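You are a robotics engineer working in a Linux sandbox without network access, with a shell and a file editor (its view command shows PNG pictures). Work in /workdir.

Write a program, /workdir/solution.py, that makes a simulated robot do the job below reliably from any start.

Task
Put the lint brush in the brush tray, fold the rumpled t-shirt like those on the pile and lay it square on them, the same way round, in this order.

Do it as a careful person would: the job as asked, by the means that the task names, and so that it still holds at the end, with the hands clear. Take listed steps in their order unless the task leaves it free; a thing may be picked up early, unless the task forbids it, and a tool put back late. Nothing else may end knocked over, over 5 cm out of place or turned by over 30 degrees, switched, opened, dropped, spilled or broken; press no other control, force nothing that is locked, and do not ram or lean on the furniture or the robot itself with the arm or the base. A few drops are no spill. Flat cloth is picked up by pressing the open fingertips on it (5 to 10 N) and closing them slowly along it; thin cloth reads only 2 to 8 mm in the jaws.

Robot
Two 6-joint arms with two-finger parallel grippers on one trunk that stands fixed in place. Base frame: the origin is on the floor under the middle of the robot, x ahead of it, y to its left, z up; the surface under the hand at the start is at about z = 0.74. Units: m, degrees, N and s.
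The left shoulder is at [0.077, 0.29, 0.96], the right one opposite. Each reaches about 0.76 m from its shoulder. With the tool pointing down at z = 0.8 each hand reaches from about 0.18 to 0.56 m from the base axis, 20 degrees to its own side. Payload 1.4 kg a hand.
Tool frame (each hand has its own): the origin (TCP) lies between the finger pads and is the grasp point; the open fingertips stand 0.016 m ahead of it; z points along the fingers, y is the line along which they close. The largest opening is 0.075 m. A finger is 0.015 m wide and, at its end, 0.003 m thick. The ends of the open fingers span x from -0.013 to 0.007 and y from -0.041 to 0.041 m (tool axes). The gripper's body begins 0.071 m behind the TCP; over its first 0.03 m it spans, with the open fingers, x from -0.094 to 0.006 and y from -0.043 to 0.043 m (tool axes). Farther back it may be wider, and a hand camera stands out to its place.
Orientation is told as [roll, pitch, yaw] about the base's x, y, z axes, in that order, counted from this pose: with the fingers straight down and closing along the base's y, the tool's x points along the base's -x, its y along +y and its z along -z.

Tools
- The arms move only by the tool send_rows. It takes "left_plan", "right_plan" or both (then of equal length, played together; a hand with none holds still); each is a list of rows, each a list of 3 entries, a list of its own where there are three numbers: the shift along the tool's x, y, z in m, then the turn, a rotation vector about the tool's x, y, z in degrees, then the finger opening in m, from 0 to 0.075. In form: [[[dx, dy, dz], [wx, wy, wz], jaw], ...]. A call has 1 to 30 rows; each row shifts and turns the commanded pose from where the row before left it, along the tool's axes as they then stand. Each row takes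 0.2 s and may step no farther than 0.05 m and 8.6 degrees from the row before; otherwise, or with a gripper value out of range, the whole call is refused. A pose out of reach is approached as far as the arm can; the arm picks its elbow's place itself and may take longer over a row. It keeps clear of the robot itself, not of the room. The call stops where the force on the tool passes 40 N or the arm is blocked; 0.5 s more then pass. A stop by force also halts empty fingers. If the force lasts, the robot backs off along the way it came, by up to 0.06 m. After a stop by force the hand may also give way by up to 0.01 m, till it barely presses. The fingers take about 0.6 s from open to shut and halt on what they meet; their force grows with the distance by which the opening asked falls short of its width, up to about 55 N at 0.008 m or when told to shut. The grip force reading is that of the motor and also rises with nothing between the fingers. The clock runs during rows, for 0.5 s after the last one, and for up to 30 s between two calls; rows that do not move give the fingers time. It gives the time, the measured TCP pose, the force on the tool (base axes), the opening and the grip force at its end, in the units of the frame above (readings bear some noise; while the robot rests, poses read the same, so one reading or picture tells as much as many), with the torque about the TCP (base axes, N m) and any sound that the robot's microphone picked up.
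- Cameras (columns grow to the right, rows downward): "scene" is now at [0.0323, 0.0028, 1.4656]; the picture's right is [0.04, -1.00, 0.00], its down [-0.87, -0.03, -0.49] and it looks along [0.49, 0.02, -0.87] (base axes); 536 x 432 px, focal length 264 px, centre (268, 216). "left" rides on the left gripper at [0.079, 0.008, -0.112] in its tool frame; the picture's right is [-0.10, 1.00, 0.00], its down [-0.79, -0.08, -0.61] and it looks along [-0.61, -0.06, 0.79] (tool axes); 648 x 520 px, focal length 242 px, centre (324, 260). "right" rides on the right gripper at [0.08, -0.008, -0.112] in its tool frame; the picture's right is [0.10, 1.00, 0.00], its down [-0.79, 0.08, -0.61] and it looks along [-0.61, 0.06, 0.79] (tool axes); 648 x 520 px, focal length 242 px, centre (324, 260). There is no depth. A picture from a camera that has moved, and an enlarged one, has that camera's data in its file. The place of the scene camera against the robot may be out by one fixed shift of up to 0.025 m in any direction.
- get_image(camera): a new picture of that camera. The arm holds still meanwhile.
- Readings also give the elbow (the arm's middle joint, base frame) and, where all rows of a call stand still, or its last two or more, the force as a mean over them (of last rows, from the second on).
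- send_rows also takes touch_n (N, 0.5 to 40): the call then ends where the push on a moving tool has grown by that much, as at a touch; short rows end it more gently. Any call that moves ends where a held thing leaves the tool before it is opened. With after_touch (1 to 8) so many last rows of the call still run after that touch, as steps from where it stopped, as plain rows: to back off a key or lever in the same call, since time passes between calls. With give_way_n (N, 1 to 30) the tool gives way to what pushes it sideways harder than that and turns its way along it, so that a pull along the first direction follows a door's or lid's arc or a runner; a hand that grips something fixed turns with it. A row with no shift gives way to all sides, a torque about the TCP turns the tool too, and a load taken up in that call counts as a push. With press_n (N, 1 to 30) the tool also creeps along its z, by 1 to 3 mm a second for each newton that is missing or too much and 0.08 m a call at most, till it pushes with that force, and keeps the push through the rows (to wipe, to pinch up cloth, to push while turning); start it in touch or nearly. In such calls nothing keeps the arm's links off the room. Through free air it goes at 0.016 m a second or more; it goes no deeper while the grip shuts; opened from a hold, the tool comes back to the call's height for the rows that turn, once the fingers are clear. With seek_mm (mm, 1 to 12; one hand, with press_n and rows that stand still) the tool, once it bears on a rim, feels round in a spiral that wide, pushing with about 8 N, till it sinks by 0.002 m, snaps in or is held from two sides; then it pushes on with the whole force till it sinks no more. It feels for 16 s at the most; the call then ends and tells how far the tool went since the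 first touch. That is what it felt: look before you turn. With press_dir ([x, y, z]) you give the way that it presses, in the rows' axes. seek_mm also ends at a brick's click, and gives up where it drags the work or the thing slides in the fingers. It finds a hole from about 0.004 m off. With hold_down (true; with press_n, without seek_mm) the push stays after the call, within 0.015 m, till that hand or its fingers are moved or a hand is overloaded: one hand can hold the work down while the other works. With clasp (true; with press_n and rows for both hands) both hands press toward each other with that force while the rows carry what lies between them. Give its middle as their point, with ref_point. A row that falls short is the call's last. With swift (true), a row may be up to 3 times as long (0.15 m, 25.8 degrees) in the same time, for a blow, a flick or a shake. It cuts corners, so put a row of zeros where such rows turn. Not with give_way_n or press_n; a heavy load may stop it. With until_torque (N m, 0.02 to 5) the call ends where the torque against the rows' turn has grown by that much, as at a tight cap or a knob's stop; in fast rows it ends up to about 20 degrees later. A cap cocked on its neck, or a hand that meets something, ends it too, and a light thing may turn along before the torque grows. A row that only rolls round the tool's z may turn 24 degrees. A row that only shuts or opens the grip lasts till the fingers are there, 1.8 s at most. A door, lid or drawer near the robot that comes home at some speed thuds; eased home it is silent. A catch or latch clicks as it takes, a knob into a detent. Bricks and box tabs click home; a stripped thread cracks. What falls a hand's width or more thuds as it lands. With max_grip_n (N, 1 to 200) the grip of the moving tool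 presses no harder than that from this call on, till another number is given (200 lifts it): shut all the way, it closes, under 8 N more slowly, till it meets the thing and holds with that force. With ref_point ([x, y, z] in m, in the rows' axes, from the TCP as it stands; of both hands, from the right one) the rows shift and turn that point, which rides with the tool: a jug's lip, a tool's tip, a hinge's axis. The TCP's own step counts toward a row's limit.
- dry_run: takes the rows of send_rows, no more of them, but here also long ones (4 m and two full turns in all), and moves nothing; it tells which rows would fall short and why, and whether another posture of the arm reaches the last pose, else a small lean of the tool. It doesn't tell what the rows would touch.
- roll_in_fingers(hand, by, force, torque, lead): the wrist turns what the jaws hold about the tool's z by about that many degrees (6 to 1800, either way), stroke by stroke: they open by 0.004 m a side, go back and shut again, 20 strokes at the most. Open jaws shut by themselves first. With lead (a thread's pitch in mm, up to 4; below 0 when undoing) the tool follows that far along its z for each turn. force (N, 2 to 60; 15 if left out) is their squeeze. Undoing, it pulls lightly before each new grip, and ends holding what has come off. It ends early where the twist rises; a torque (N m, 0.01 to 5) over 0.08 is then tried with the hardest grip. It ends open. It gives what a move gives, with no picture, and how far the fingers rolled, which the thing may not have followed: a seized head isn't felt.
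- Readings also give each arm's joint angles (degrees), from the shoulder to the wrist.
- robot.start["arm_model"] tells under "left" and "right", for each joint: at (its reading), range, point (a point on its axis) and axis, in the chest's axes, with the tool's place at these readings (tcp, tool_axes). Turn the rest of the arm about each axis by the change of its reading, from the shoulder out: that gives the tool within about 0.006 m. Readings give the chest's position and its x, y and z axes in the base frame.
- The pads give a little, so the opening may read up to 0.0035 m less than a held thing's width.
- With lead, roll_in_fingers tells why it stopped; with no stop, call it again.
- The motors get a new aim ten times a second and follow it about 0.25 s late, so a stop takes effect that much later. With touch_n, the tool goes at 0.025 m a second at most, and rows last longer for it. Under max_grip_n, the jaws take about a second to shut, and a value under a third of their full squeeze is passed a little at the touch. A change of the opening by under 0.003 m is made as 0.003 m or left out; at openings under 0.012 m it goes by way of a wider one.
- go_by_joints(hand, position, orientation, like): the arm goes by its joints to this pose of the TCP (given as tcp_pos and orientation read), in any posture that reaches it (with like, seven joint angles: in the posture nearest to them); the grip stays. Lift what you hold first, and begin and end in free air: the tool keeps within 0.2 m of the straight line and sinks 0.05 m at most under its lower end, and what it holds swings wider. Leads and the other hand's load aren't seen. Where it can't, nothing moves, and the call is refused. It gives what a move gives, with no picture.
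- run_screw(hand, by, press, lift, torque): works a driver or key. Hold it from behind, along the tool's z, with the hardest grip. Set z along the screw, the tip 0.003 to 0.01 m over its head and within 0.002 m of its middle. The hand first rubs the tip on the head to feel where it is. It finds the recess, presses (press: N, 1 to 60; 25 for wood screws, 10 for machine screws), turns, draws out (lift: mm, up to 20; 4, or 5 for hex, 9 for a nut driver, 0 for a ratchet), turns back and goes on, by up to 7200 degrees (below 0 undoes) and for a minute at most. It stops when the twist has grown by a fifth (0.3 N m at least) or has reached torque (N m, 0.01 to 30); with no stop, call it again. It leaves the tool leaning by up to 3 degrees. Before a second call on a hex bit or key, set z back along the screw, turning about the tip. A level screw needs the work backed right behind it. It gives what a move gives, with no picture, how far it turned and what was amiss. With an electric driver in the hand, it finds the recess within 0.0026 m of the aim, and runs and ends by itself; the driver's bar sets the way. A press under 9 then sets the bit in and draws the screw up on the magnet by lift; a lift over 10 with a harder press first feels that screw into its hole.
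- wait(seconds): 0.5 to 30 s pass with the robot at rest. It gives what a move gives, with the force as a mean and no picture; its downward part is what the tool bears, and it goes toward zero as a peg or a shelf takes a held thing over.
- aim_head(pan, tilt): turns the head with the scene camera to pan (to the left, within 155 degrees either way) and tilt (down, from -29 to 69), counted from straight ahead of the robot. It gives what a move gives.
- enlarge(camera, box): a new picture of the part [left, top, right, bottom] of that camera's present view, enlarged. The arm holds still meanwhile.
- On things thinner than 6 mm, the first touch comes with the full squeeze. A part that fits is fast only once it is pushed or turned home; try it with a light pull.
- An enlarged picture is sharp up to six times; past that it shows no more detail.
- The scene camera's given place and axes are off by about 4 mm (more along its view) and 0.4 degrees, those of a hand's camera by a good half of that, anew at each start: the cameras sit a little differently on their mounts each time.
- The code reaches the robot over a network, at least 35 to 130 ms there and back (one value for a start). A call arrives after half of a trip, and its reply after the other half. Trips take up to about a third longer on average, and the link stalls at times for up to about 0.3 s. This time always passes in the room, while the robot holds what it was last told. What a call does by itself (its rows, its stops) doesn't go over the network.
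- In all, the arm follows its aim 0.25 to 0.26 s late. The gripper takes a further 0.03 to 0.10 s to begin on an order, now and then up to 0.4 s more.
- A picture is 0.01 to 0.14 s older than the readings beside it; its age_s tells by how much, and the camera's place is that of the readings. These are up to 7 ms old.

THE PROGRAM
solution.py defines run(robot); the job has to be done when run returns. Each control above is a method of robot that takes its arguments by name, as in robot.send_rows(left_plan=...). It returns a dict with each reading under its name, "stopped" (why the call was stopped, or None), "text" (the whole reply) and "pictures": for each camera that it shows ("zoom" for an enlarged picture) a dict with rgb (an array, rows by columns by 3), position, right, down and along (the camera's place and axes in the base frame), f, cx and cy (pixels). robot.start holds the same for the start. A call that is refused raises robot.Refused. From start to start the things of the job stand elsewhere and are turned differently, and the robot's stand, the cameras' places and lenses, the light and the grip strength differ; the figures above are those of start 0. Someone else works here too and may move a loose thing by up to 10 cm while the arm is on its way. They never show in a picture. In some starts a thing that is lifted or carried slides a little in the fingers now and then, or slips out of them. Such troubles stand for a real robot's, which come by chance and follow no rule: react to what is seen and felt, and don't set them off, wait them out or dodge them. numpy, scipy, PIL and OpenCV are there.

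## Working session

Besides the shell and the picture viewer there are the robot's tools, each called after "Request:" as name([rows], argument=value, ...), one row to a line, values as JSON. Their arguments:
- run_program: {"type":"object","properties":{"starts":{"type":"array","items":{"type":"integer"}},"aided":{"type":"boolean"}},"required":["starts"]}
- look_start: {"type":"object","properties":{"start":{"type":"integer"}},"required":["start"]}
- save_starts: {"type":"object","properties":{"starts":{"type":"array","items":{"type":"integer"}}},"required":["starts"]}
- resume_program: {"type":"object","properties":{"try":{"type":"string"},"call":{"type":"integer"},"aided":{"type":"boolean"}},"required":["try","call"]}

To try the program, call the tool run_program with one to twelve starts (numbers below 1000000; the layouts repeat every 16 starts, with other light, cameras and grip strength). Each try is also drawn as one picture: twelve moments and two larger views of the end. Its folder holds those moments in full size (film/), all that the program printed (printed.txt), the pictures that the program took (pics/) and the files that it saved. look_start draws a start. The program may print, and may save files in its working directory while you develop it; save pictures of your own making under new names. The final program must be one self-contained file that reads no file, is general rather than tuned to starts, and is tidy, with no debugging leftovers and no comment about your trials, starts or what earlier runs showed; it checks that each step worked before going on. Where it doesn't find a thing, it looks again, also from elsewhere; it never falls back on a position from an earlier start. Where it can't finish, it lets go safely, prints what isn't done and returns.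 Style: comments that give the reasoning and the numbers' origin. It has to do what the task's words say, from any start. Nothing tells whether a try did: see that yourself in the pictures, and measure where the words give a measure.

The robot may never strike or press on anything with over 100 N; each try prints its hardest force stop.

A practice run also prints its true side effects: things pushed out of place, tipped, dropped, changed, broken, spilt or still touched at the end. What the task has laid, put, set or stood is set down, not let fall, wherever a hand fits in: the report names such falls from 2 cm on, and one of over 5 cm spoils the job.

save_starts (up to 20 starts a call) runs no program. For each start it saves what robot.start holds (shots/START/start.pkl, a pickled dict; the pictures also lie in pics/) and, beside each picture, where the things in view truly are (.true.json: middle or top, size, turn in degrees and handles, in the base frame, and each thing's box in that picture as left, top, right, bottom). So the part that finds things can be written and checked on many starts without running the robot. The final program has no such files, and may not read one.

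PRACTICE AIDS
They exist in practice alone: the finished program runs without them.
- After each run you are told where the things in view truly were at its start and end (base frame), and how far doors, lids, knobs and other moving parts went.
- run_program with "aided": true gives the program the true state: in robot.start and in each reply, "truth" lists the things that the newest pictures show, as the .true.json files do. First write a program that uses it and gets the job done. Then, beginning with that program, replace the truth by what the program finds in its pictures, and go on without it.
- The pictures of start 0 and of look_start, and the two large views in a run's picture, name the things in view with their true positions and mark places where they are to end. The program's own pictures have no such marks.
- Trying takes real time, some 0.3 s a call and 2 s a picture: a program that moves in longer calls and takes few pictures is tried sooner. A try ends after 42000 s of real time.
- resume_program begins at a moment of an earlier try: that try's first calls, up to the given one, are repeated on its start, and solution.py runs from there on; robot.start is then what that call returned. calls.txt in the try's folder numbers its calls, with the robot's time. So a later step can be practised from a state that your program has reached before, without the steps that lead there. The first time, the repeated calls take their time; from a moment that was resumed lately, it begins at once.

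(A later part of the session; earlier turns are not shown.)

```bash
cd /workdir/dev; cat core.py motion.py
```

```text
import cv2
import numpy as np
from scipy.optimize import least_squares
from scipy.spatial import cKDTree
from scipy.spatial.transform import Rotation

HANDS = ("left", "right")
TABLE = 0.74
TIP = 0.016
DOWN = np.diag([-1.0, 1.0, -1.0])
UP = np.array([0.0, 0.0, 1.0])


class Trouble(Exception):
    pass


def unit(v):
    v = np.asarray(v, float)
    return v / np.linalg.norm(v)


def heading(deg):
    return np.array([np.cos(np.radians(deg)), np.sin(np.radians(deg))])


def bearing(v):
    return float(np.degrees(np.arctan2(v[1], v[0])))


def wrap(deg, period=360.0):
    return (deg + period / 2) % period - period / 2


def at(xy, z):
    return np.array([xy[0], xy[1], z], float)


def spin(rotvec):
    return cv2.Rodrigues(np.asarray(rotvec, float))[0]


def tilt(lean, toward):
    """The turn that swings downward fingers by so many degrees toward a bearing."""
    dx, dy = heading(toward)
    return spin(np.radians(lean) * np.array([dy, -dx, 0.0]))


def attitude(yaw, lean=0.0, toward=0.0):
    """Fingers down, turned by yaw, then leaned so that they point toward a bearing."""
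    return tilt(lean, toward) @ spin(np.radians(yaw) * UP) @ DOWN


class Reach:
    """Closed-form joint angles of one arm, with its sizes taken from the robot's arm model."""

    def __init__(self, model, chest):
        point = np.array(model["point"]) + chest
        axes = np.array(model["tool_axes"]).T
        self.base = point[0, :2]
        self.shoulder = np.array([np.linalg.norm(point[1, :2] - self.base), point[1, 2]])
        self.upper = np.linalg.norm(point[3] - point[1])
        self.fore = np.linalg.norm(point[4] - point[3])
        wrist = point[6] + axes[:, 2] * ((point[5] - point[6]) @ axes[:, 2])
        self.neck = np.linalg.norm(wrist - point[4])
        self.tool = axes.T @ (np.array(model["tcp"]) + chest - wrist)
        self.limit = np.array(model["range"])[4:]
        self.bend0 = model["at"][4] - wrap(self._slope(point[4] - point[3]) - self._slope(wrist - point[4], point[4] - point[3]))

    @staticmethod
    def _slope(v, outward=None):
        outward = unit((v if outward is None else outward)[:2])
        return bearing([v[:2] @ outward, v[2]])

    def solve(self, p, R):
        """Stretch left in the arm (m) and the three wrist angles."""
        wrist = p - R @ self.tool
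        out = at(unit(wrist[:2] - self.base), 0)
        side = np.cross(UP, out)
        z = R[:, 2]
        u = unit([z @ out, z[2]])
        v = np.array([np.linalg.norm(wrist[:2] - self.base), wrist[2]]) - self.neck * u - self.shoulder
        d = np.linalg.norm(v)
        cos = (d * d + self.fore ** 2 - self.upper ** 2) / (2 * d * self.fore)
        fore = bearing(v) - np.degrees(np.arccos(np.clip(cos, -1, 1)))
        bend = wrap(fore - bearing(u) + self.bend0)
        swing = 90 + np.degrees(np.arcsin(np.clip(z @ side, -1, 1)))
        axis5 = -u[1] * out + u[0] * UP
        roll = np.degrees(np.arctan2(axis5 @ R[:, 1], -axis5 @ R[:, 0]))
        return self.upper + self.fore - d, np.array([bend, swing, roll]), d

    def slack(self, tip, R):
        """Stretch left in the arm with the fingertips at this pose; below zero it is out of reach."""
        slack, q, d = self.solve(tip - TIP * R[:, 2], R)
        inside = d > 0.13 and np.all(q > self.limit[:, 0] + 4) and np.all(q < self.limit[:, 1] - 4)
        return slack if inside else -1.0

    def toward(self, p):
        return bearing(p[:2] - self.base)

    def leaned(self, tip, R, lean):
        return self.unwound(tip, tilt(lean, self.toward(tip)) @ R)

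    def unwound(self, tip, R):
        """The attitude, rolled back as far as the wrist's last joint needs it."""
        for _ in range(3):
            roll = self.solve(tip - TIP * R[:, 2], R)[1][2]
            excess = roll - np.clip(roll, self.limit[2, 0] + 7, self.limit[2, 1] - 7)
            if not excess:
                break
            R = R @ spin(-np.radians(excess) * UP)
        return R

    def lean(self, tip, R):
        """Least outward lean that reaches the pose with stretch to spare, else the best one."""
        spare = np.clip(0.012 + 0.3 * (tip[2] - 0.82), 0.012, 0.045)
        best = -1.0, 0
        for lean in range(0, 121, 3):
            slack = self.slack(tip, self.leaned(tip, R, lean))
            if slack >= spare:
                return lean
            if slack > best[0] + 0.001:
                best = slack, lean
        return best[1]


# The hand as balls (x, y, z from the fingertips, radius): its camera, the gripper's body and the two ends of its rail.
HAND = np.array([[0.088, 0, -0.137, 0.026], [-0.018, 0, -0.066, 0.056], [-0.077, 0.03, -0.078, 0.033], [-0.077, -0.03, -0.078, 0.033]])
PLATFORM = np.array([0.152, 0.87])


def room(tip, R):
    """How far the hand stays from the platform that the arms stand on."""
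    gap = np.maximum((tip + HAND[:, :3] @ R.T)[:, ::2] - PLATFORM, 0)
    return np.min(np.linalg.norm(gap, axis=1) - HAND[:, 3])


def project(pic, points):
    d = np.asarray(points, float) - pic["position"]
    depth = d @ pic["along"]
    return np.stack([pic["cx"] + pic["f"] * (d @ pic["right"]) / depth,
                     pic["cy"] + pic["f"] * (d @ pic["down"]) / depth], -1)


class Plan:
    """The scene picture redrawn as seen from straight above, for things at height z."""
    CELL = 0.002

    def __init__(self, pic, z, area):
        self.pic, self.z, self.area = pic, z, area
        x0, x1, y0, y1 = area
        self.origin = np.array([x1, y1])
        rows, cols = np.mgrid[:round((x1 - x0) / self.CELL), :round((y1 - y0) / self.CELL)]
        self.xy = self.origin - self.CELL * np.stack([rows, cols], -1)
        uv = project(pic, np.dstack([self.xy, np.full(rows.shape, z)])).astype(np.float32) - 0.5
        h, w = pic["rgb"].shape[:2]
        self.seen = (uv[..., 0] >= 0) & (uv[..., 0] <= w - 1) & (uv[..., 1] >= 0) & (uv[..., 1] <= h - 1)
        self.rgb = cv2.remap(np.ascontiguousarray(pic["rgb"]), uv[..., 0], uv[..., 1], cv2.INTER_LINEAR)
        rgb = cv2.GaussianBlur(self.rgb.astype(np.float32), (0, 0), 0.8) + 4
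        grey = rgb.mean(-1)
        table = np.median(rgb[self.seen & (grey >= np.percentile(grey[self.seen], 70))], axis=0)
        r, g, b = np.moveaxis(np.log(rgb / table), -1, 0)
        self.light = np.exp((r + g + b) / 3)
        self.blueness = b - r
        self.redness = r - (g + b) / 2
        self.blue = self.seen & (b - r > 0.28) & (b - g > 0.03)
        self.red = self.seen & (self.redness > 0.55)

    def cell(self, xy):
        return (self.origin - np.asarray(xy)[..., :2]) / self.CELL

    def lift(self, xy, z):
        """Where a point drawn at xy really is if it lies at height z."""
        eye = np.asarray(self.pic["position"])
        return eye[:2] + (np.asarray(xy) - eye[:2]) * (eye[2] - z) / (eye[2] - self.z)


def disc(radius):
    n = 2 * round(radius / Plan.CELL) + 1
    return cv2.getStructuringElement(cv2.MORPH_ELLIPSE, (n, n))


def opened(mask, radius):
    return cv2.morphologyEx(mask.astype(np.uint8), cv2.MORPH_OPEN, disc(radius)) > 0


def closed(mask, radius):
    return cv2.morphologyEx(mask.astype(np.uint8), cv2.MORPH_CLOSE, disc(radius)) > 0


def grown(mask, radius):
    return cv2.dilate(mask.astype(np.uint8), disc(radius)) > 0


def blobs(mask, least):
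    n, labels, stats, _ = cv2.connectedComponentsWithStats(mask.astype(np.uint8))
    order = np.argsort(-stats[1:, cv2.CC_STAT_AREA]) + 1
    return [labels == i for i in order if stats[i, cv2.CC_STAT_AREA] * Plan.CELL ** 2 >= least]


def filled(mask):
    contours, _ = cv2.findContours(mask.astype(np.uint8), cv2.RETR_EXTERNAL, cv2.CHAIN_APPROX_NONE)
    return cv2.drawContours(np.zeros(mask.shape, np.uint8), contours, -1, 1, -1) > 0


def box_of(points):
    """Middle, bearing of the long side, length and width of the tightest rectangle."""
    middle, (a, b), angle = cv2.minAreaRect((points * 1000).astype(np.float32))
    if a < b:
        a, b, angle = b, a, angle + 90
    return np.array(middle) / 1000, wrap(angle, 180), a / 1000, b / 1000


BRUSH_TOP = 0.025
PAD_LENGTH = 0.091
PAD_TO_MIDDLE = 0.044


def find_pad(plan):
    """Middle, bearing and length of the brush's red pad, as drawn in the plan."""
    for pad in blobs(opened(plan.red, 0.004), 0.0008):
        centre, yaw, length, width = box_of(plan.xy[pad])
        if 0.06 < length < 0.16 and width < 0.085:
            return centre, yaw, length
    return None


def find_brush(plan):
    """Middle of the brush and the bearing from its handle to its head."""
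    dark = plan.seen & (plan.light < 0.3) & ~plan.blue & ~plan.red
    pad = find_pad(plan)
    if pad:
        centre, yaw = plan.lift(pad[0], TABLE + BRUSH_TOP), pad[1]
        rel = plan.lift(plan.xy[dark], TABLE + BRUSH_TOP / 2) - centre
        along, beside = rel @ heading(yaw), np.abs(rel @ heading(yaw + 90))
        handle = along[(np.abs(along) > 0.06) & (np.abs(along) < 0.14) & (beside < 0.018)]
        if len(handle) > 60:
            yaw = wrap(yaw + 180) if np.median(handle) > 0 else yaw
            return centre - PAD_TO_MIDDLE * heading(yaw), yaw
    # Pad down or on its side the brush is a dark bar, wider at the head.
    for blob in blobs(opened(closed(dark | plan.red, 0.004), 0.005), 0.003):
        points = plan.lift(plan.xy[blob], TABLE + BRUSH_TOP / 2)
        middle, yaw, length, width = box_of(points)
        if 0.16 < length < 0.23 and 0.025 < width < 0.075:
            return middle, yaw if (points.mean(0) - middle) @ heading(yaw) > 0 else wrap(yaw + 180)
    return None


TRAY_RIM = 0.024


def find_tray(plan):
    """Middle, bearing, length and width of the shallow grey tray."""
    around = cv2.GaussianBlur(cv2.dilate(cv2.medianBlur(plan.light, 5), np.ones((71, 71), np.uint8)), (0, 0), 10)
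    dull = plan.seen & (plan.light < 0.72 * around) & ~grown(plan.blue, 0.004)
    for blob in blobs(opened(filled(closed(dull, 0.004)), 0.012), 0.015):
        middle, yaw, length, width = box_of(plan.lift(plan.xy[blob], TABLE + TRAY_RIM / 2))
        full = blob.sum() * Plan.CELL ** 2 / (length * width)
        if 0.2 < length < 0.34 and 0.08 < width < 0.18 and full > 0.8 and abs(np.median(plan.redness[blob])) < 0.4:
            return middle, yaw, length, width
    return None
from core import *

OPEN = 0.075
WORK = (0.18, 0.94, -0.66, 0.49)
LEFTMOST = 0.457


class Grip:
    """A pinch astride an edge: one finger lands on the table, the other on the cloth."""

    def __init__(self, edge, inward, yaw, deep=0.012, opening=0.052, dip=0, lean=0, sweep=0.0, least=0.001):
        self.edge, self.inward, self.xy, self.sweep = edge, inward, edge + deep * inward, sweep * inward
        self.yaw, self.opening, self.dip, self.lean, self.least = yaw, opening, dip, lean, least

    def deepen(self):
        self.xy, self.sweep, self.opening = self.xy + 0.007 * self.inward, self.sweep + 0.007 * self.inward, min(self.opening + 0.012, OPEN)
        self.dip += 2

    def rest(self, spot):
        """The way that the hand still has to go inward while it closes."""
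        return self.inward * max((self.xy + self.shift - spot) @ self.inward, 0.001) if np.any(self.sweep) else self.sweep

    def spot(self, shift, R):
        """Where the hand goes and how wide it opens: next to the wall or the platform it stays back and opens wider."""
        xy = self.xy + shift - self.sweep
        if xy[1] + self.opening / 2 > LEFTMOST:
            return np.array([xy[0], LEFTMOST - self.opening / 2]), self.opening
        while xy[0] < 0.228 or room(at(xy, TABLE - 0.015), R) < 0.014:
            xy = xy + [0.001, 0]
        return xy, min(self.opening + 2 * max((xy - self.xy - shift + self.sweep) @ self.inward, 0), OPEN)


class Body:
    """The robot, moved by fingertip poses in the base frame."""

    def __init__(self, robot):
        self.robot = robot
        self.now = robot.start
        self.reach = {h: Reach(robot.start["arm_model"][h], robot.start["chest position"]) for h in HANDS}
        self.aim = {h: self.pose(h) for h in HANDS}
        self.jaw = {h: min(OPEN, self.width(h)) for h in HANDS}
        self.shifts = [np.zeros(2)]
        self.touch = {}

    def pose(self, hand):
        R = Rotation.from_euler("xyz", self.now[hand + "_orientation"], degrees=True).as_matrix() @ DOWN
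        return np.array(self.now[hand + "_tcp_pos"]) + TIP * R[:, 2], R

    def offset(self):
        """What the hands' cameras have found so far of the scene camera's error."""
        return np.median(self.shifts, axis=0)

    def width(self, hand):
        return self.now[hand + "_width"]

    def play(self, tracks, **options):
        count = len(next(iter(tracks.values())))
        for first in range(0, count, 30):
            plans = {}
            for hand, track in tracks.items():
                p, R = self.aim[hand]
                rows = []
                for p2, R2, jaw in track[first:first + 30]:
                    shift = R.T @ (p2 - p - TIP * (R2[:, 2] - R[:, 2]))
                    turn = Rotation.from_matrix(R.T @ R2).as_rotvec(degrees=True)
                    rows.append([shift.tolist(), turn.tolist(), float(np.clip(jaw, 0, OPEN))])
                    p, R = p2, R2
                plans[hand + "_plan"] = rows
            self.now = self.robot.send_rows(**plans, **options)
            arrived = not self.now["stopped"]
            for hand, track in tracks.items():
                p, R, self.jaw[hand] = track[first:first + 30][-1]
                short = any(key.startswith(hand) and "out of reach" in key for key in self.now)
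                self.aim[hand] = self.pose(hand) if self.now["stopped"] or short else (p, R)
                arrived = arrived and np.linalg.norm(self.aim[hand][0] - p) < 0.02 and not (short and "press_n" in options)
            if not arrived:
                return False
        return True

    def tracks(self, ways, step):
        """Rows through each hand's waypoints (position, attitude, jaw; None keeps the value)."""
        last = {h: (*self.aim[h], self.jaw[h]) for h in ways}
        tracks = {h: [] for h in ways}
        for k in range(len(next(iter(ways.values())))):
            goal = {h: [old if new is None else new for new, old in zip(ways[h][k], last[h])] for h in ways}
            spins = {h: Rotation.from_matrix(last[h][1].T @ goal[h][1]).as_rotvec() for h in ways}
            size = step[k] if isinstance(step, list) else step
            n = max(max(np.linalg.norm(goal[h][0] - last[h][0]) / size, np.degrees(np.linalg.norm(spins[h])) / 8.4) for h in ways)
            n = max(1, int(np.ceil(n - 1e-6)))
            for h in ways:
                p, R, jaw = last[h]
                tracks[h] += [(p + (goal[h][0] - p) * s, R @ spin(spins[h] * s), jaw + (goal[h][2] - jaw) * s)
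                              for s in np.arange(1, n + 1) / n]
                last[h] = tracks[h][-1]
        return tracks

    def go(self, ways, step=0.045, rest=0, **options):
        """Move through waypoints, leaning the fingers outward wherever the reach asks for it."""
        tracks = self.tracks({h: way if isinstance(way, list) else [way] for h, way in ways.items()}, step)
        for h, track in tracks.items():
            reach = self.reach[h]
            leans = np.array([reach.lean(p, R) for p, R, _ in track])
            rows = np.arange(len(track))
            leans = (leans - 5 * np.abs(rows[:, None] - rows)).max(1)
            tracks[h] = [(p, reach.leaned(p, R, lean), jaw) for (p, R, jaw), lean in zip(track, leans)]
        return self.play({h: track + track[-1:] * rest for h, track in self.tracks(tracks, 0.047).items()}, **options)

    def must(self, ways, **how):
        if not self.go(ways, **how):
            raise Trouble(self.now["stopped"] or "a pose was out of reach")

    def settle(self, goals, within=0.003, tries=3):
        """The soft joints stop short of the aim; shift the aim by what is missing."""
        for _ in range(tries):
            miss = {h: goal - self.pose(h)[0] for h, goal in goals.items()}
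            miss = {h: m for h, m in miss.items() if np.abs(m).max() >= within}
            if not miss or not self.play({h: [(self.aim[h][0] + np.clip(0.8 * m, -0.015, 0.015), self.aim[h][1], self.jaw[h])] for h, m in miss.items()}):
                break

    def jaws(self, hands, openings, **options):
        return self.play({h: [(*self.aim[h], jaw) for jaw in openings] for h in hands}, **options)

    def park(self, hands=HANDS):
        homes = {"left": (np.array([0.2, 0.33, 1.005]), attitude(0, 15), OPEN),
                 "right": (np.array([0.18, -0.48, 0.985]), attitude(-50, 10, -50), OPEN)}
        self.go({h: [(homes[h][0] + [0.1, 0, -0.02], *homes[h][1:]), homes[h]] for h in hands})

    def give_up_hold(self):
        """Lower whatever is still held, let go and draw both hands back."""
        holding = [h for h in HANDS if self.jaw[h] < 0.005 and self.width(h) > 0.001]
        if holding:
            self.go({h: (at(np.maximum(self.aim[h][0][:2], [0.27, -1]), TABLE + 0.012), None, None) for h in holding}, step=0.02)
        self.jaws(HANDS, [0.045])
        low = [h for h in HANDS if self.aim[h][0][2] < 0.9]
        if low:
            self.go({h: (at(np.maximum(self.aim[h][0][:2], [0.27, -1]), 0.91), None, None) for h in low})
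        for h in sorted(HANDS, key=lambda h: abs(self.aim[h][0][1] - self.reach[h].base[1])):
            self.park([h])

    def face_table(self):
        self.now = self.robot.aim_head(pan=-3, tilt=57)
        self.view = self.robot.get_image(camera="scene")["pictures"]["scene"]

    def look(self, area=WORK):
        """Plan of the table from an enlarged scene picture that just covers it."""
        corners = [(x, y, TABLE) for x in area[:2] for y in area[2:]]
        uv = project(self.view, corners)
        h, w = self.view["rgb"].shape[:2]
        box = np.r_[np.clip(uv.min(0) - 4, 0, [w, h]), np.clip(uv.max(0) + 4, 0, [w, h])]
        pic = self.robot.enlarge(camera="scene", box=[int(v) for v in box])["pictures"]["zoom"]
        return Plan(dict(pic, position=pic["position"] + np.array([0.004, 0.001, -0.013])), TABLE + 0.005, area)

    def glance(self, hand, xy, z=TABLE + 0.005, size=0.12):
        pic = self.robot.get_image(camera=hand)["pictures"][hand]
        return Plan(pic, z, (xy[0] - size, xy[0] + size, xy[1] - size, xy[1] + size))

    def level(self, hand, xy, grip, surface=TABLE):
        """An attitude that reaches the spot and leans only about the closing line, but for the outer finger's dip."""
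        reach = self.reach[hand]
        outward = 1 if abs(wrap(grip.yaw - reach.toward(xy))) < 90 else -1
        options = [reach.unwound(at(xy, surface), tilt(grip.dip, bearing(grip.inward)) @ attitude(grip.yaw, outward * lean, grip.yaw)) for lean in sorted(range(grip.lean or -30, 43, 2), key=abs)]
        score = [min(reach.slack(at(xy, surface + 0.05), R) - 0.014, reach.slack(at(xy, surface), R) - 0.008,
                     room(at(xy, surface - 0.015), R) - 0.012, 0) for R in options]
        return options[int(np.argmax(score))]

    def hover(self, grips, z=TABLE + 0.045):
        """Bring the hands over their spots, well clear of the platform that the arms stand on."""
        ways = {}
        for h, (xy, R, opening) in grips.items():
            p = self.aim[h][0]
            ways[h] = [(np.array([max(p[0], 0.3, xy[0] - 0.05), p[1], min(p[2], 0.95)]), None, opening),
                       (np.array([max(xy[0] - 0.01, 0.25), xy[1] + 0.13 * (self.reach[h].base[1] - xy[1]), z + 0.05]), R, None), (at(xy, z), R, None)]
        self.must(ways)

    def pinch(self, spots, surface=TABLE, force=6, openings={}, sweeps={}):
        """Press the hovering, open fingertips on the cloth and close them."""
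        above = {}
        for h, xy in spots.items():
            R = self.aim[h][1]
            above[h] = at(xy - 0.025 * R[:2, 2], surface + 0.022 + abs(R[2, 1]) * self.jaw[h] / 2 + max(0.013 * R[2, 0], 0))
        self.play(self.tracks({h: [(above[h] + self.aim[h][0] - self.pose(h)[0], None, openings.get(h))] for h in spots}, 0.03))
        self.settle(above, tries=2)
        self.play(self.tracks({h: [(self.aim[h][0] - 0.024 * UP, None, None)] for h in spots}, 0.013))
        if any(self.pose(h)[0][2] > surface + 0.025 and self.pose(h)[0][1] < -0.2 for h in spots):
            self.play(self.tracks({h: [(self.aim[h][0] + 0.06 * UP, None, None)] for h in spots}, 0.03))
            return False
        miss = {}
        for h, xy in spots.items():
            miss[h] = 1.4 * self.astray(h, xy, 0.014)
            if room(self.aim[h][0] + miss[h] - 0.02 * UP, self.aim[h][1]) < 0.012 and miss[h][0] < 0:
                del miss[h]
        goals = {h: spots[h] + sweep for h, sweep in sweeps.items() if np.any(sweep)}
        self.press_shut(list(spots), force, miss=miss, goals=goals)
        return True

    def astray(self, hand, xy, most):
        """What the fingertips lack to a spot, along the line on which they close."""
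        p, R = self.pose(hand)
        line = unit(at(R[:2, 1], 0))
        return line * np.clip((at(xy, 0) - p) @ line, -most, most)

    def press_shut(self, hands, force, lift=0.07, miss={}, goals={}):
        """Press the open fingertips down, close them slowly and lift."""
        down = unit(sum(-self.aim[h][1][2] for h in hands))
        press = dict(press_n=force, press_dir=down.tolist(), max_grip_n=35)

        def close(rows, shifts, **how):
            """Each row: the part of the sideways shift made, and the part of the way to a gap of 14 mm (above 1: shut)."""
            tracks = {}
            for h in hands:
                (p, R), wide = self.aim[h], self.jaw[h] - 0.014
                # The lower finger of a dipped hand would rise off the table as it closes: the hand sinks by as much.
                tracks[h] = [(p + shift * shifts.get(h, 0) - (0.0002 * (i + 1) + shut * wide / 2 * abs(R[2, 1])) * UP, R, 0 if shut > 1 else self.jaw[h] - shut * wide)
                             for i, (shift, shut) in enumerate(rows)]
            if self.play(tracks, **how):
                return True
            self.jaw.update({h: min(self.width(h), OPEN) for h in hands})
            return False

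        still, shut = [(0, 0)] * 4, [(1, 1.1)] * 3
        if goals:
            # The finger on the table sticks and would draw the hand off the cloth: close by thirds and steer against it.
            first = {h: self.pose(h)[0][:2] for h in goals}
            lead = {h: miss.get(h, 0) + 0.01 * at(unit(goals[h] - first[h]), 0) + self.astray(h, goals[h], 0.03) / 3 for h in goals}
            close(still + [(0.5, 0), (1, 0.12), (1, 0.33)], {**miss, **lead}, **press)
            for part, rest in ((0.67, 0.5), (1, 1)):
                close([(0.7, 0.1 * rest), (1, 0.5 * rest), (1, rest)], {h: 1.5 * self.astray(h, first[h] + part * (goals[h] - first[h]), 0.014) for h in goals})
            done = close(shut, {})
        else:
            done = close(still + [(0.55, 0.375), (1, 0.69), (1, 1)] + shut, miss, **press)
        # Cloth that gives between the fingers can end the call early, as if it had been lost: press again and finish.
        for _ in range(2):
            done = done or close(still[1:] + [(0, 1)] + shut, {}, **press)
        self.touch.update({h: self.pose(h)[0] for h in hands})
        self.play(self.tracks({h: [(self.aim[h][0] + lift * UP, None, 0)] for h in hands}, 0.035))
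        low = [h for h in hands if self.pose(h)[0][2] < self.touch[h][2] + 0.012]
        if low:
            self.play({h: [(self.aim[h][0] + 0.03 * UP, self.aim[h][1], 0)] for h in low})
        for h in hands:
            p, R = self.aim[h]
            crept = R @ down
            self.aim[h] = p + crept * (self.pose(h)[0][2] + 0.003 - p[2]) / crept[2], R

    def release(self, sweeps, opening=0.025):
        """Open, brush the edge that stood in the jaws flat by the given sweep, and draw back."""
        ways = {}
        for h, sweep in sweeps.items():
            p, R = self.aim[h]
            away = unit(UP - R[:, 2])
            swept = p + at(sweep, 0.002)
            if min(room(swept + s * away, R) for s in (0.04, 0.09)) < 0.015:
                away = UP
            ways[h] = [(p + 0.0005 * UP, R, opening), (p + 0.001 * UP, R, opening), (swept, R, opening),
                       (swept + 0.04 * away, R, opening), (swept + 0.09 * away, R, opening)]
        self.go(ways, step=[0.02, 0.02, 0.012, 0.02, 0.045])
```

```bash
cd /workdir/dev; cat brush.py shape.py
```

```text
from motion import *

GRIP_BACK = 0.036
HANDLE = 0.011
RELAY, RELAY_YAW = np.array([0.325, 0.21]), -5.0


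def brush_attitude(body, hand, spot, yaw):
    """Fingers across the handle. The right hand takes it leaned, as it has to be at the far tray, so the brush lands nearly flat."""
    reach = body.reach[hand]
    turns = sorted((yaw, yaw + 180), key=lambda turn: abs(wrap(turn)))
    options = [attitude(turns[0], lean, turns[0] + 90) for lean in (22, 26, 30) if hand == "right"]
    options += [attitude(turn, lean, reach.toward(spot)) for turn in turns for lean in range(0, 57, 2)]
    for R in options:
        if min(reach.slack(spot, R), reach.slack(spot + 0.04 * UP, R)) > 0.012:
            return R
    raise Trouble("the brush is out of reach")


def grip_brush(body, hand, middle, yaw, on_cloth):
    """Grip the handle just behind the head. Returns the gripped point of its axis, the brush's bearing and the tool's attitude."""
    spot = at(middle - GRIP_BACK * heading(yaw), TABLE)
    R = brush_attitude(body, hand, spot, yaw)
    high = 0.06 if spot[1] > 0.19 else 0.1
    body.must({hand: [(spot + [0.02, 0, 0.17], R, OPEN), (spot + high * UP, R, OPEN)]})
    near = body.glance(hand, middle, TABLE + BRUSH_TOP, 0.16)
    pad = find_pad(near)
    body.robot.log('pad', hand, middle.round(3), round(yaw), pad)
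    if pad:
        # A pad that looks too long lies higher than the table: on the shirt or on the pile.
        eye = near.pic["position"][2]
        top = eye - (eye - near.z) * PAD_LENGTH / pad[2]
        top = np.clip(top, near.z, near.z + 0.045) if on_cloth else near.z
        yaw += wrap(pad[1] - yaw, 180)
        seen = near.lift(pad[0], top) - PAD_TO_MIDDLE * heading(yaw)
        if np.linalg.norm(seen - middle) > 0.045 + top - near.z:
            raise Trouble("the brush has been moved")
        spot = at(seen - GRIP_BACK * heading(yaw), top - BRUSH_TOP)
        R = brush_attitude(body, hand, spot, yaw)
    tip = spot + HANDLE * UP + 0.008 * R[:, 2] + 0.014 * abs(R[2, 1]) * UP
    # Along the fingers' own line the handle stays between them, whatever its true height.
    above = tip - 0.04 * R[:, 2]
    body.must({hand: (above, R, 0.058)}, step=0.03)
    body.settle({hand: above}, tries=1)
    body.play(body.tracks({hand: [(body.aim[hand][0] + 0.034 * R[:, 2], None, None)]}, 0.012))
    body.press_shut([hand], 2, 0.04)
    if not 0.015 < body.width(hand) < 0.04:
        raise Trouble("the fingers missed the brush's handle")
    return spot + HANDLE * UP, yaw, R, tip


def carry_brush(body, hand, way, step):
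    body.must({hand: way}, step=step)
    if body.width(hand) < 0.012:
        raise Trouble("the brush slipped out of the fingers")


def let_go_brush(body, hand):
    p, R = body.aim[hand]
    body.jaws([hand], [0.042])
    body.go({hand: [(p - 0.045 * R[:, 2] + 0.02 * UP, R, None), (p - 0.1 * R[:, 2] + 0.06 * UP, R, None)]}, step=[0.02, 0.045])


def pass_brush_on(body, middle, yaw, on_cloth):
    """The left hand lays the brush where the right hand, which alone reaches the tray, can take it."""
    hold, yaw, R, tip = grip_brush(body, "left", middle, yaw, on_cloth)
    turn = wrap(RELAY_YAW - yaw, 180)
    R2 = attitude(RELAY_YAW)
    goal = at(RELAY - GRIP_BACK * heading(yaw + turn), TABLE + 0.004)
    carry_brush(body, "left", [(at(goal, tip[2] + 0.025), R2, None), (goal, R2, None)], [0.03, 0.012])
    let_go_brush(body, "left")
    body.park(["left"])


def tray_pose(body, tray, hold, yaw, R, tip):
    """Tool pose that lays the held brush along the tray's middle, rolled as little as the reach allows."""
    centre, tray_yaw = tray[:2]
    along = heading(tray_yaw)
    centre = centre - along * np.clip(0.1 * along @ (centre - body.reach["right"].base), -0.012, 0.012)
    for roll in sorted(range(-20, 51, 2), key=abs):
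        for head in (tray_yaw, tray_yaw + 180):
            out = head + 90 if heading(head + 90) @ (centre - body.reach["right"].base) > 0 else head - 90
            out += 0.4 * wrap(body.reach["right"].toward(centre) - out)
            turn = tilt(roll, out) @ spin(np.radians(head - yaw) * UP)
            # A rolled head touches the tray's floor with its edge, 0.024 m from the axis.
            goal = at(centre - GRIP_BACK * heading(head), TABLE + 0.006 + HANDLE + 0.02 * abs(np.sin(np.radians(roll)))) + turn @ (tip - hold)
            R2 = turn @ R
            if min(body.reach["right"].slack(goal + rise * UP, R2) for rise in (0, 0.035)) > 0.012:
                return goal, R2
    raise Trouble("the tray is out of reach")


def tray_offset(body, tray):
    """How far the right hand's camera sees the tray to the side of where the scene camera put it."""
    centre, yaw = tray[:2]
    near = body.glance("right", centre, TABLE + TRAY_RIM * 0.7, 0.2)
    side = heading(wrap(yaw + 90, 180))
    # Only the picture above the fingertips is free of the gripper.
    free = near.seen & (project(near.pic, np.dstack([near.xy, np.full(near.seen.shape, near.z)]))[..., 1] < project(near.pic, body.pose("right")[0])[1] - 10)
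    along, across = (near.xy - centre) @ heading(yaw), (near.xy - centre) @ side
    band = free & (np.abs(along) < 0.1) & (np.abs(across) < 0.095) & ~near.blue
    dull = opened(band & (near.light < 0.7 * np.percentile(near.light[band], 90)), 0.004)
    if dull.sum() < 500:
        return np.zeros(2)
    # The held brush hides the far rim; the near one is 0.056 m from the middle.
    shift = np.percentile(across[dull], 1) + 0.056
    body.robot.log('tray', round(shift, 3), dull.sum())
    return side * shift if abs(shift) < 0.03 else np.zeros(2)


def put_in_tray(body, middle, yaw, on_cloth):
    body.must({"right": (np.array([0.32, -0.1, 0.935]), attitude(20), None)})
    hold, yaw, R, tip = grip_brush(body, "right", middle, yaw, on_cloth)
    tray = find_tray(body.look())
    if tray is None:
        raise Trouble("the tray is not to be seen")
    goal, R2 = tray_pose(body, tray, hold, yaw, R, tip)
    # Low over the rumpled shirt (0.05 m high), so that a brush that slips doesn't fall far.
    half = R @ spin(Rotation.from_matrix(R.T @ R2).as_rotvec() / 2)
    carry_brush(body, "right", [(at(tip, 0.83), R, None), (np.array([0.47, -0.06, 0.835]), half, None),
                                (at(goal - [0.07, 0, 0], 0.825), R2, None), (goal + 0.035 * UP, R2, None)], [0.025, 0.04, 0.04, 0.025])
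    goal = goal + at(tray_offset(body, tray), 0)
    body.play(body.tracks({"right": [(goal + 0.025 * UP + body.aim["right"][0] - body.pose("right")[0], R2, None)]}, 0.015))
    body.settle({"right": goal + 0.025 * UP}, tries=1)
    body.play(body.tracks({"right": [(body.aim["right"][0] - 0.027 * UP, None, None)]}, 0.009))
    let_go_brush(body, "right")
    body.park(["right"])


def in_tray(brush, tray):
    """Both ends of the brush (0.185 x 0.048 m) lie within the tray's floor (0.25 x 0.1 m)."""
    ends = brush[0] + np.outer([-0.085, 0.085], heading(brush[1])) - tray[0]
    return np.all(np.abs(ends @ heading(tray[1])) < 0.125) and np.all(np.abs(ends @ heading(tray[1] + 90)) < [0.04, 0.025])


def stow_brush(body):
    for attempt in range(8):
        plan = body.look()
        brush, tray = find_brush(plan), find_tray(plan)
        body.robot.log('brush', brush, tray)
        try:
            if not brush or not tray:
                raise Trouble("the brush or its tray is not to be seen")
            if in_tray(brush, tray):
                return
            grip = at(brush[0] - GRIP_BACK * heading(brush[1]), TABLE)
            on_cloth = plan.blue[np.linalg.norm(plan.xy - grip[:2], axis=-1) < 0.04].mean() > 0.35
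            if grip[1] > 0.19 and (np.linalg.norm(brush[0] - RELAY) > 0.035 or abs(wrap(brush[1] - RELAY_YAW, 180)) > 20):
                pass_brush_on(body, *brush, on_cloth)
            else:
                put_in_tray(body, *brush, on_cloth)
        except Trouble as trouble:
            print("Brush:", trouble)
            body.give_up_hold()
    raise Trouble("the brush is not in its tray")
from brush import *

PILE_TOP = TABLE + 0.04
X, Y = np.array([1.0, 0.0]), np.array([0.0, 1.0])


def outline(plan, mask):
    contours, _ = cv2.findContours(mask.astype(np.uint8), cv2.RETR_EXTERNAL, cv2.CHAIN_APPROX_NONE)
    c = max(contours, key=len)[:, 0]
    return plan.xy[c[:, 1], c[:, 0]]


def find_pile(plan):
    parts = blobs(opened(filled(plan.blue), 0.008), 0.04)
    def fullness(blob):
        _, _, a, b = box_of(plan.xy[blob])
        return blob.sum() * Plan.CELL ** 2 / (a * b)
    return max(parts, key=fullness)


def shirt_mask(plan, pile):
    return filled(blobs(opened(closed(plan.blue, 0.002) & ~grown(pile, 0.006), 0.004), 0.02)[0])


def find_collar(edge, toward):
    """The two collar points: ends of the hull's side that spans the neck hollow."""
    hull = np.sort(cv2.convexHull(np.round(edge * 1000).astype(np.int32), returnPoints=False)[:, 0])
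    centre = edge.mean(0)
    best = None
    for i, j in zip(hull, np.roll(hull, -1)):
        a, b = edge[i], edge[j]
        span = np.linalg.norm(b - a)
        if not 0.12 < span < 0.21:
            continue
        out = unit([b[1] - a[1], a[0] - b[0]])
        out *= np.sign(out @ (a - centre))
        between = edge[i:j] if i < j else np.r_[edge[i:], edge[:j]]
        depth = ((a - between) @ out).max()
        if 0.008 < depth < 0.05 and out @ toward > 0.7 and (best is None or out @ toward > best[0]):
            best = out @ toward, a, b, out
    return best and best[1:]


def ends_of_line(plan, mask, point, direction):
    s = np.arange(-0.8, 0.8, 0.001)
    pts = point + s[:, None] * direction
    rc = np.round(plan.cell(pts)).astype(int)
    ok = (rc >= 0).all(1) & (rc < mask.shape).all(1)
    inside = pts[ok][mask[rc[ok, 0], rc[ok, 1]]]
    return inside[0], inside[-1]


def fit_line(points):
    vx, vy, x, y = cv2.fitLine(points.astype(np.float32) * 1000, cv2.DIST_HUBER, 2, 0.01, 0.01)[:, 0]
    return np.array([x, y]) / 1000, np.array([vx, vy], float)


def walk(edge, start, end):
    """The outline from one of its points to another, the short way round."""
    n = len(edge)
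    step = 1 if (end - start) % n < n / 2 else -1
    return edge[(start + step * np.arange((step * (end - start)) % n + 1)) % n]


def peaks(edge, reach=12):
    """How far each point of the outline stands out from the chord between its neighbours."""
    before, after = np.roll(edge, reach, 0), np.roll(edge, -reach, 0)
    chord = after - before
    normal = np.c_[chord[:, 1], -chord[:, 0]] / np.maximum(np.linalg.norm(chord, axis=1), 1e-6)[:, None]
    normal *= np.sign(np.sum(normal * (edge - edge.mean(0))))
    return np.sum((edge - before) * normal, 1)


def side_line(plan, mask, ys, end):
    point, axis = fit_line(np.array([ends_of_line(plan, mask, y * Y, X)[end] for y in ys]))
    return point, axis * np.sign(axis[1])


class FarSide:
    """The far side of a shirt that lies across the table with its hem at the left."""

    def __init__(self, plan, mask):
        self.edge = edge = outline(plan, mask)
        self.corner = edge[np.argmax(edge @ [0.8, 1])]
        self.point, self.axis = side_line(plan, mask, self.corner[1] - np.linspace(0.04, 0.32, 25), 1)
        self.across = np.array([self.axis[1], -self.axis[0]])
        inward, up = (self.point - edge) @ self.across, (self.corner - edge) @ self.axis
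        tip = int(np.argmax(0.5 * up - inward))
        sharp = peaks(edge)
        collar = int(np.argmax(np.where((inward > 0.11) & (inward < 0.23) & (up > 0.5), sharp + 0.1 * up - 0.02 * inward, -1)))
        self.top = walk(edge, collar, tip)
        self.tip, self.collar = edge[tip], edge[collar]
        self.sharp, self.inward, self.length = sharp[collar], inward[collar], up[collar]

    def shoulder(self, inward):
        """The point of the shoulder's edge that lies so far inside the side seam."""
        return self.top[np.argmin(np.abs((self.point - self.top) @ self.across - inward))]


def sight(plan, near, pile, guess):
    """The shift that carries the scene camera's plan onto a hand camera's plan of the same cloth."""
    rgb = cv2.GaussianBlur(near.rgb.astype(np.float32), (0, 0), 0.8) + 4
    colour, grey = np.log(rgb[..., 2] / rgb[..., 0]), rgb.mean(-1)
    table = near.seen & (near.xy[..., 0] - guess[0] > 0.18)
    cloth = colour > np.mean(np.percentile(colour[table], [6, 94]))
    finger = ~cloth & (grey < 0.42 * np.percentile(grey[table & ~cloth], 90))
    middle = near.xy.mean((0, 1))
    weight = np.exp(-0.5 * np.sum((near.xy - middle) ** 2, -1) / 0.06 ** 2) * ~grown(opened(finger, 0.002) | ~table, 0.004)
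    for z in (TABLE, PILE_TOP):
        weight *= ~pile.covers(near.lift(near.xy, z) - guess, 0.012)
    n = 20
    row, col = np.round(plan.cell(near.origin - guess)).astype(int)
    pad = 200
    known = np.pad(plan.blue, pad)[pad + row - n:pad + row + cloth.shape[0] + n, pad + col - n:pad + col + cloth.shape[1] + n]
    wrong = cv2.matchTemplate(known.astype(np.float32), (weight * (1 - 2 * cloth)).astype(np.float32), cv2.TM_CCORR) + np.sum(weight * cloth)
    shifts = near.origin - plan.origin + Plan.CELL * (np.moveaxis(np.mgrid[-n:n + 1, -n:n + 1], 0, -1) + [row, col])
    cost = wrong * Plan.CELL ** 2 + 0.4 * np.sum((shifts - guess) ** 2, -1)
    best = np.unravel_index(np.argmin(cost), cost.shape)
    return shifts[best], wrong[best] / weight.sum()


class Pile:
    def __init__(self, plan):
        self.mask = find_pile(plan)
        self.edge = plan.lift(outline(plan, self.mask), PILE_TOP - 0.008)
        self.middle, self.yaw, self.length, self.width = box_of(self.edge)
        self.print = find_print(plan, self.mask, PILE_TOP)

    def covers(self, xy, margin=0.0):
        rel = xy - self.middle
        return (np.abs(rel @ heading(self.yaw)) < self.length / 2 + margin) & (np.abs(rel @ heading(self.yaw + 90)) < self.width / 2 + margin)


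def find_print(plan, region, z):
    """Middle and bearing of the white lettering on a shirt's chest, if it shows within the region."""
    inner = ~grown(~region, 0.016)
    around = cv2.medianBlur(np.clip(100 * plan.blueness + 100, 0, 255).astype(np.uint8), 31) / 100 - 1
    light = cv2.medianBlur(np.clip(200 * plan.light, 0, 255).astype(np.uint8), 31) / 200
    white = inner & (plan.blueness < 0.72 * around) & (plan.light > 1.2 * light)
    for word in blobs(grown(white, 0.014), 0.0015)[:1]:
        points = plan.lift(plan.xy[word & white], z)
        middle, yaw, length, width = box_of(points)
        if length > 0.025:
            return middle, bearing(np.linalg.svd(points - points.mean(0), full_matrices=False)[2][0]), length
    return None
```

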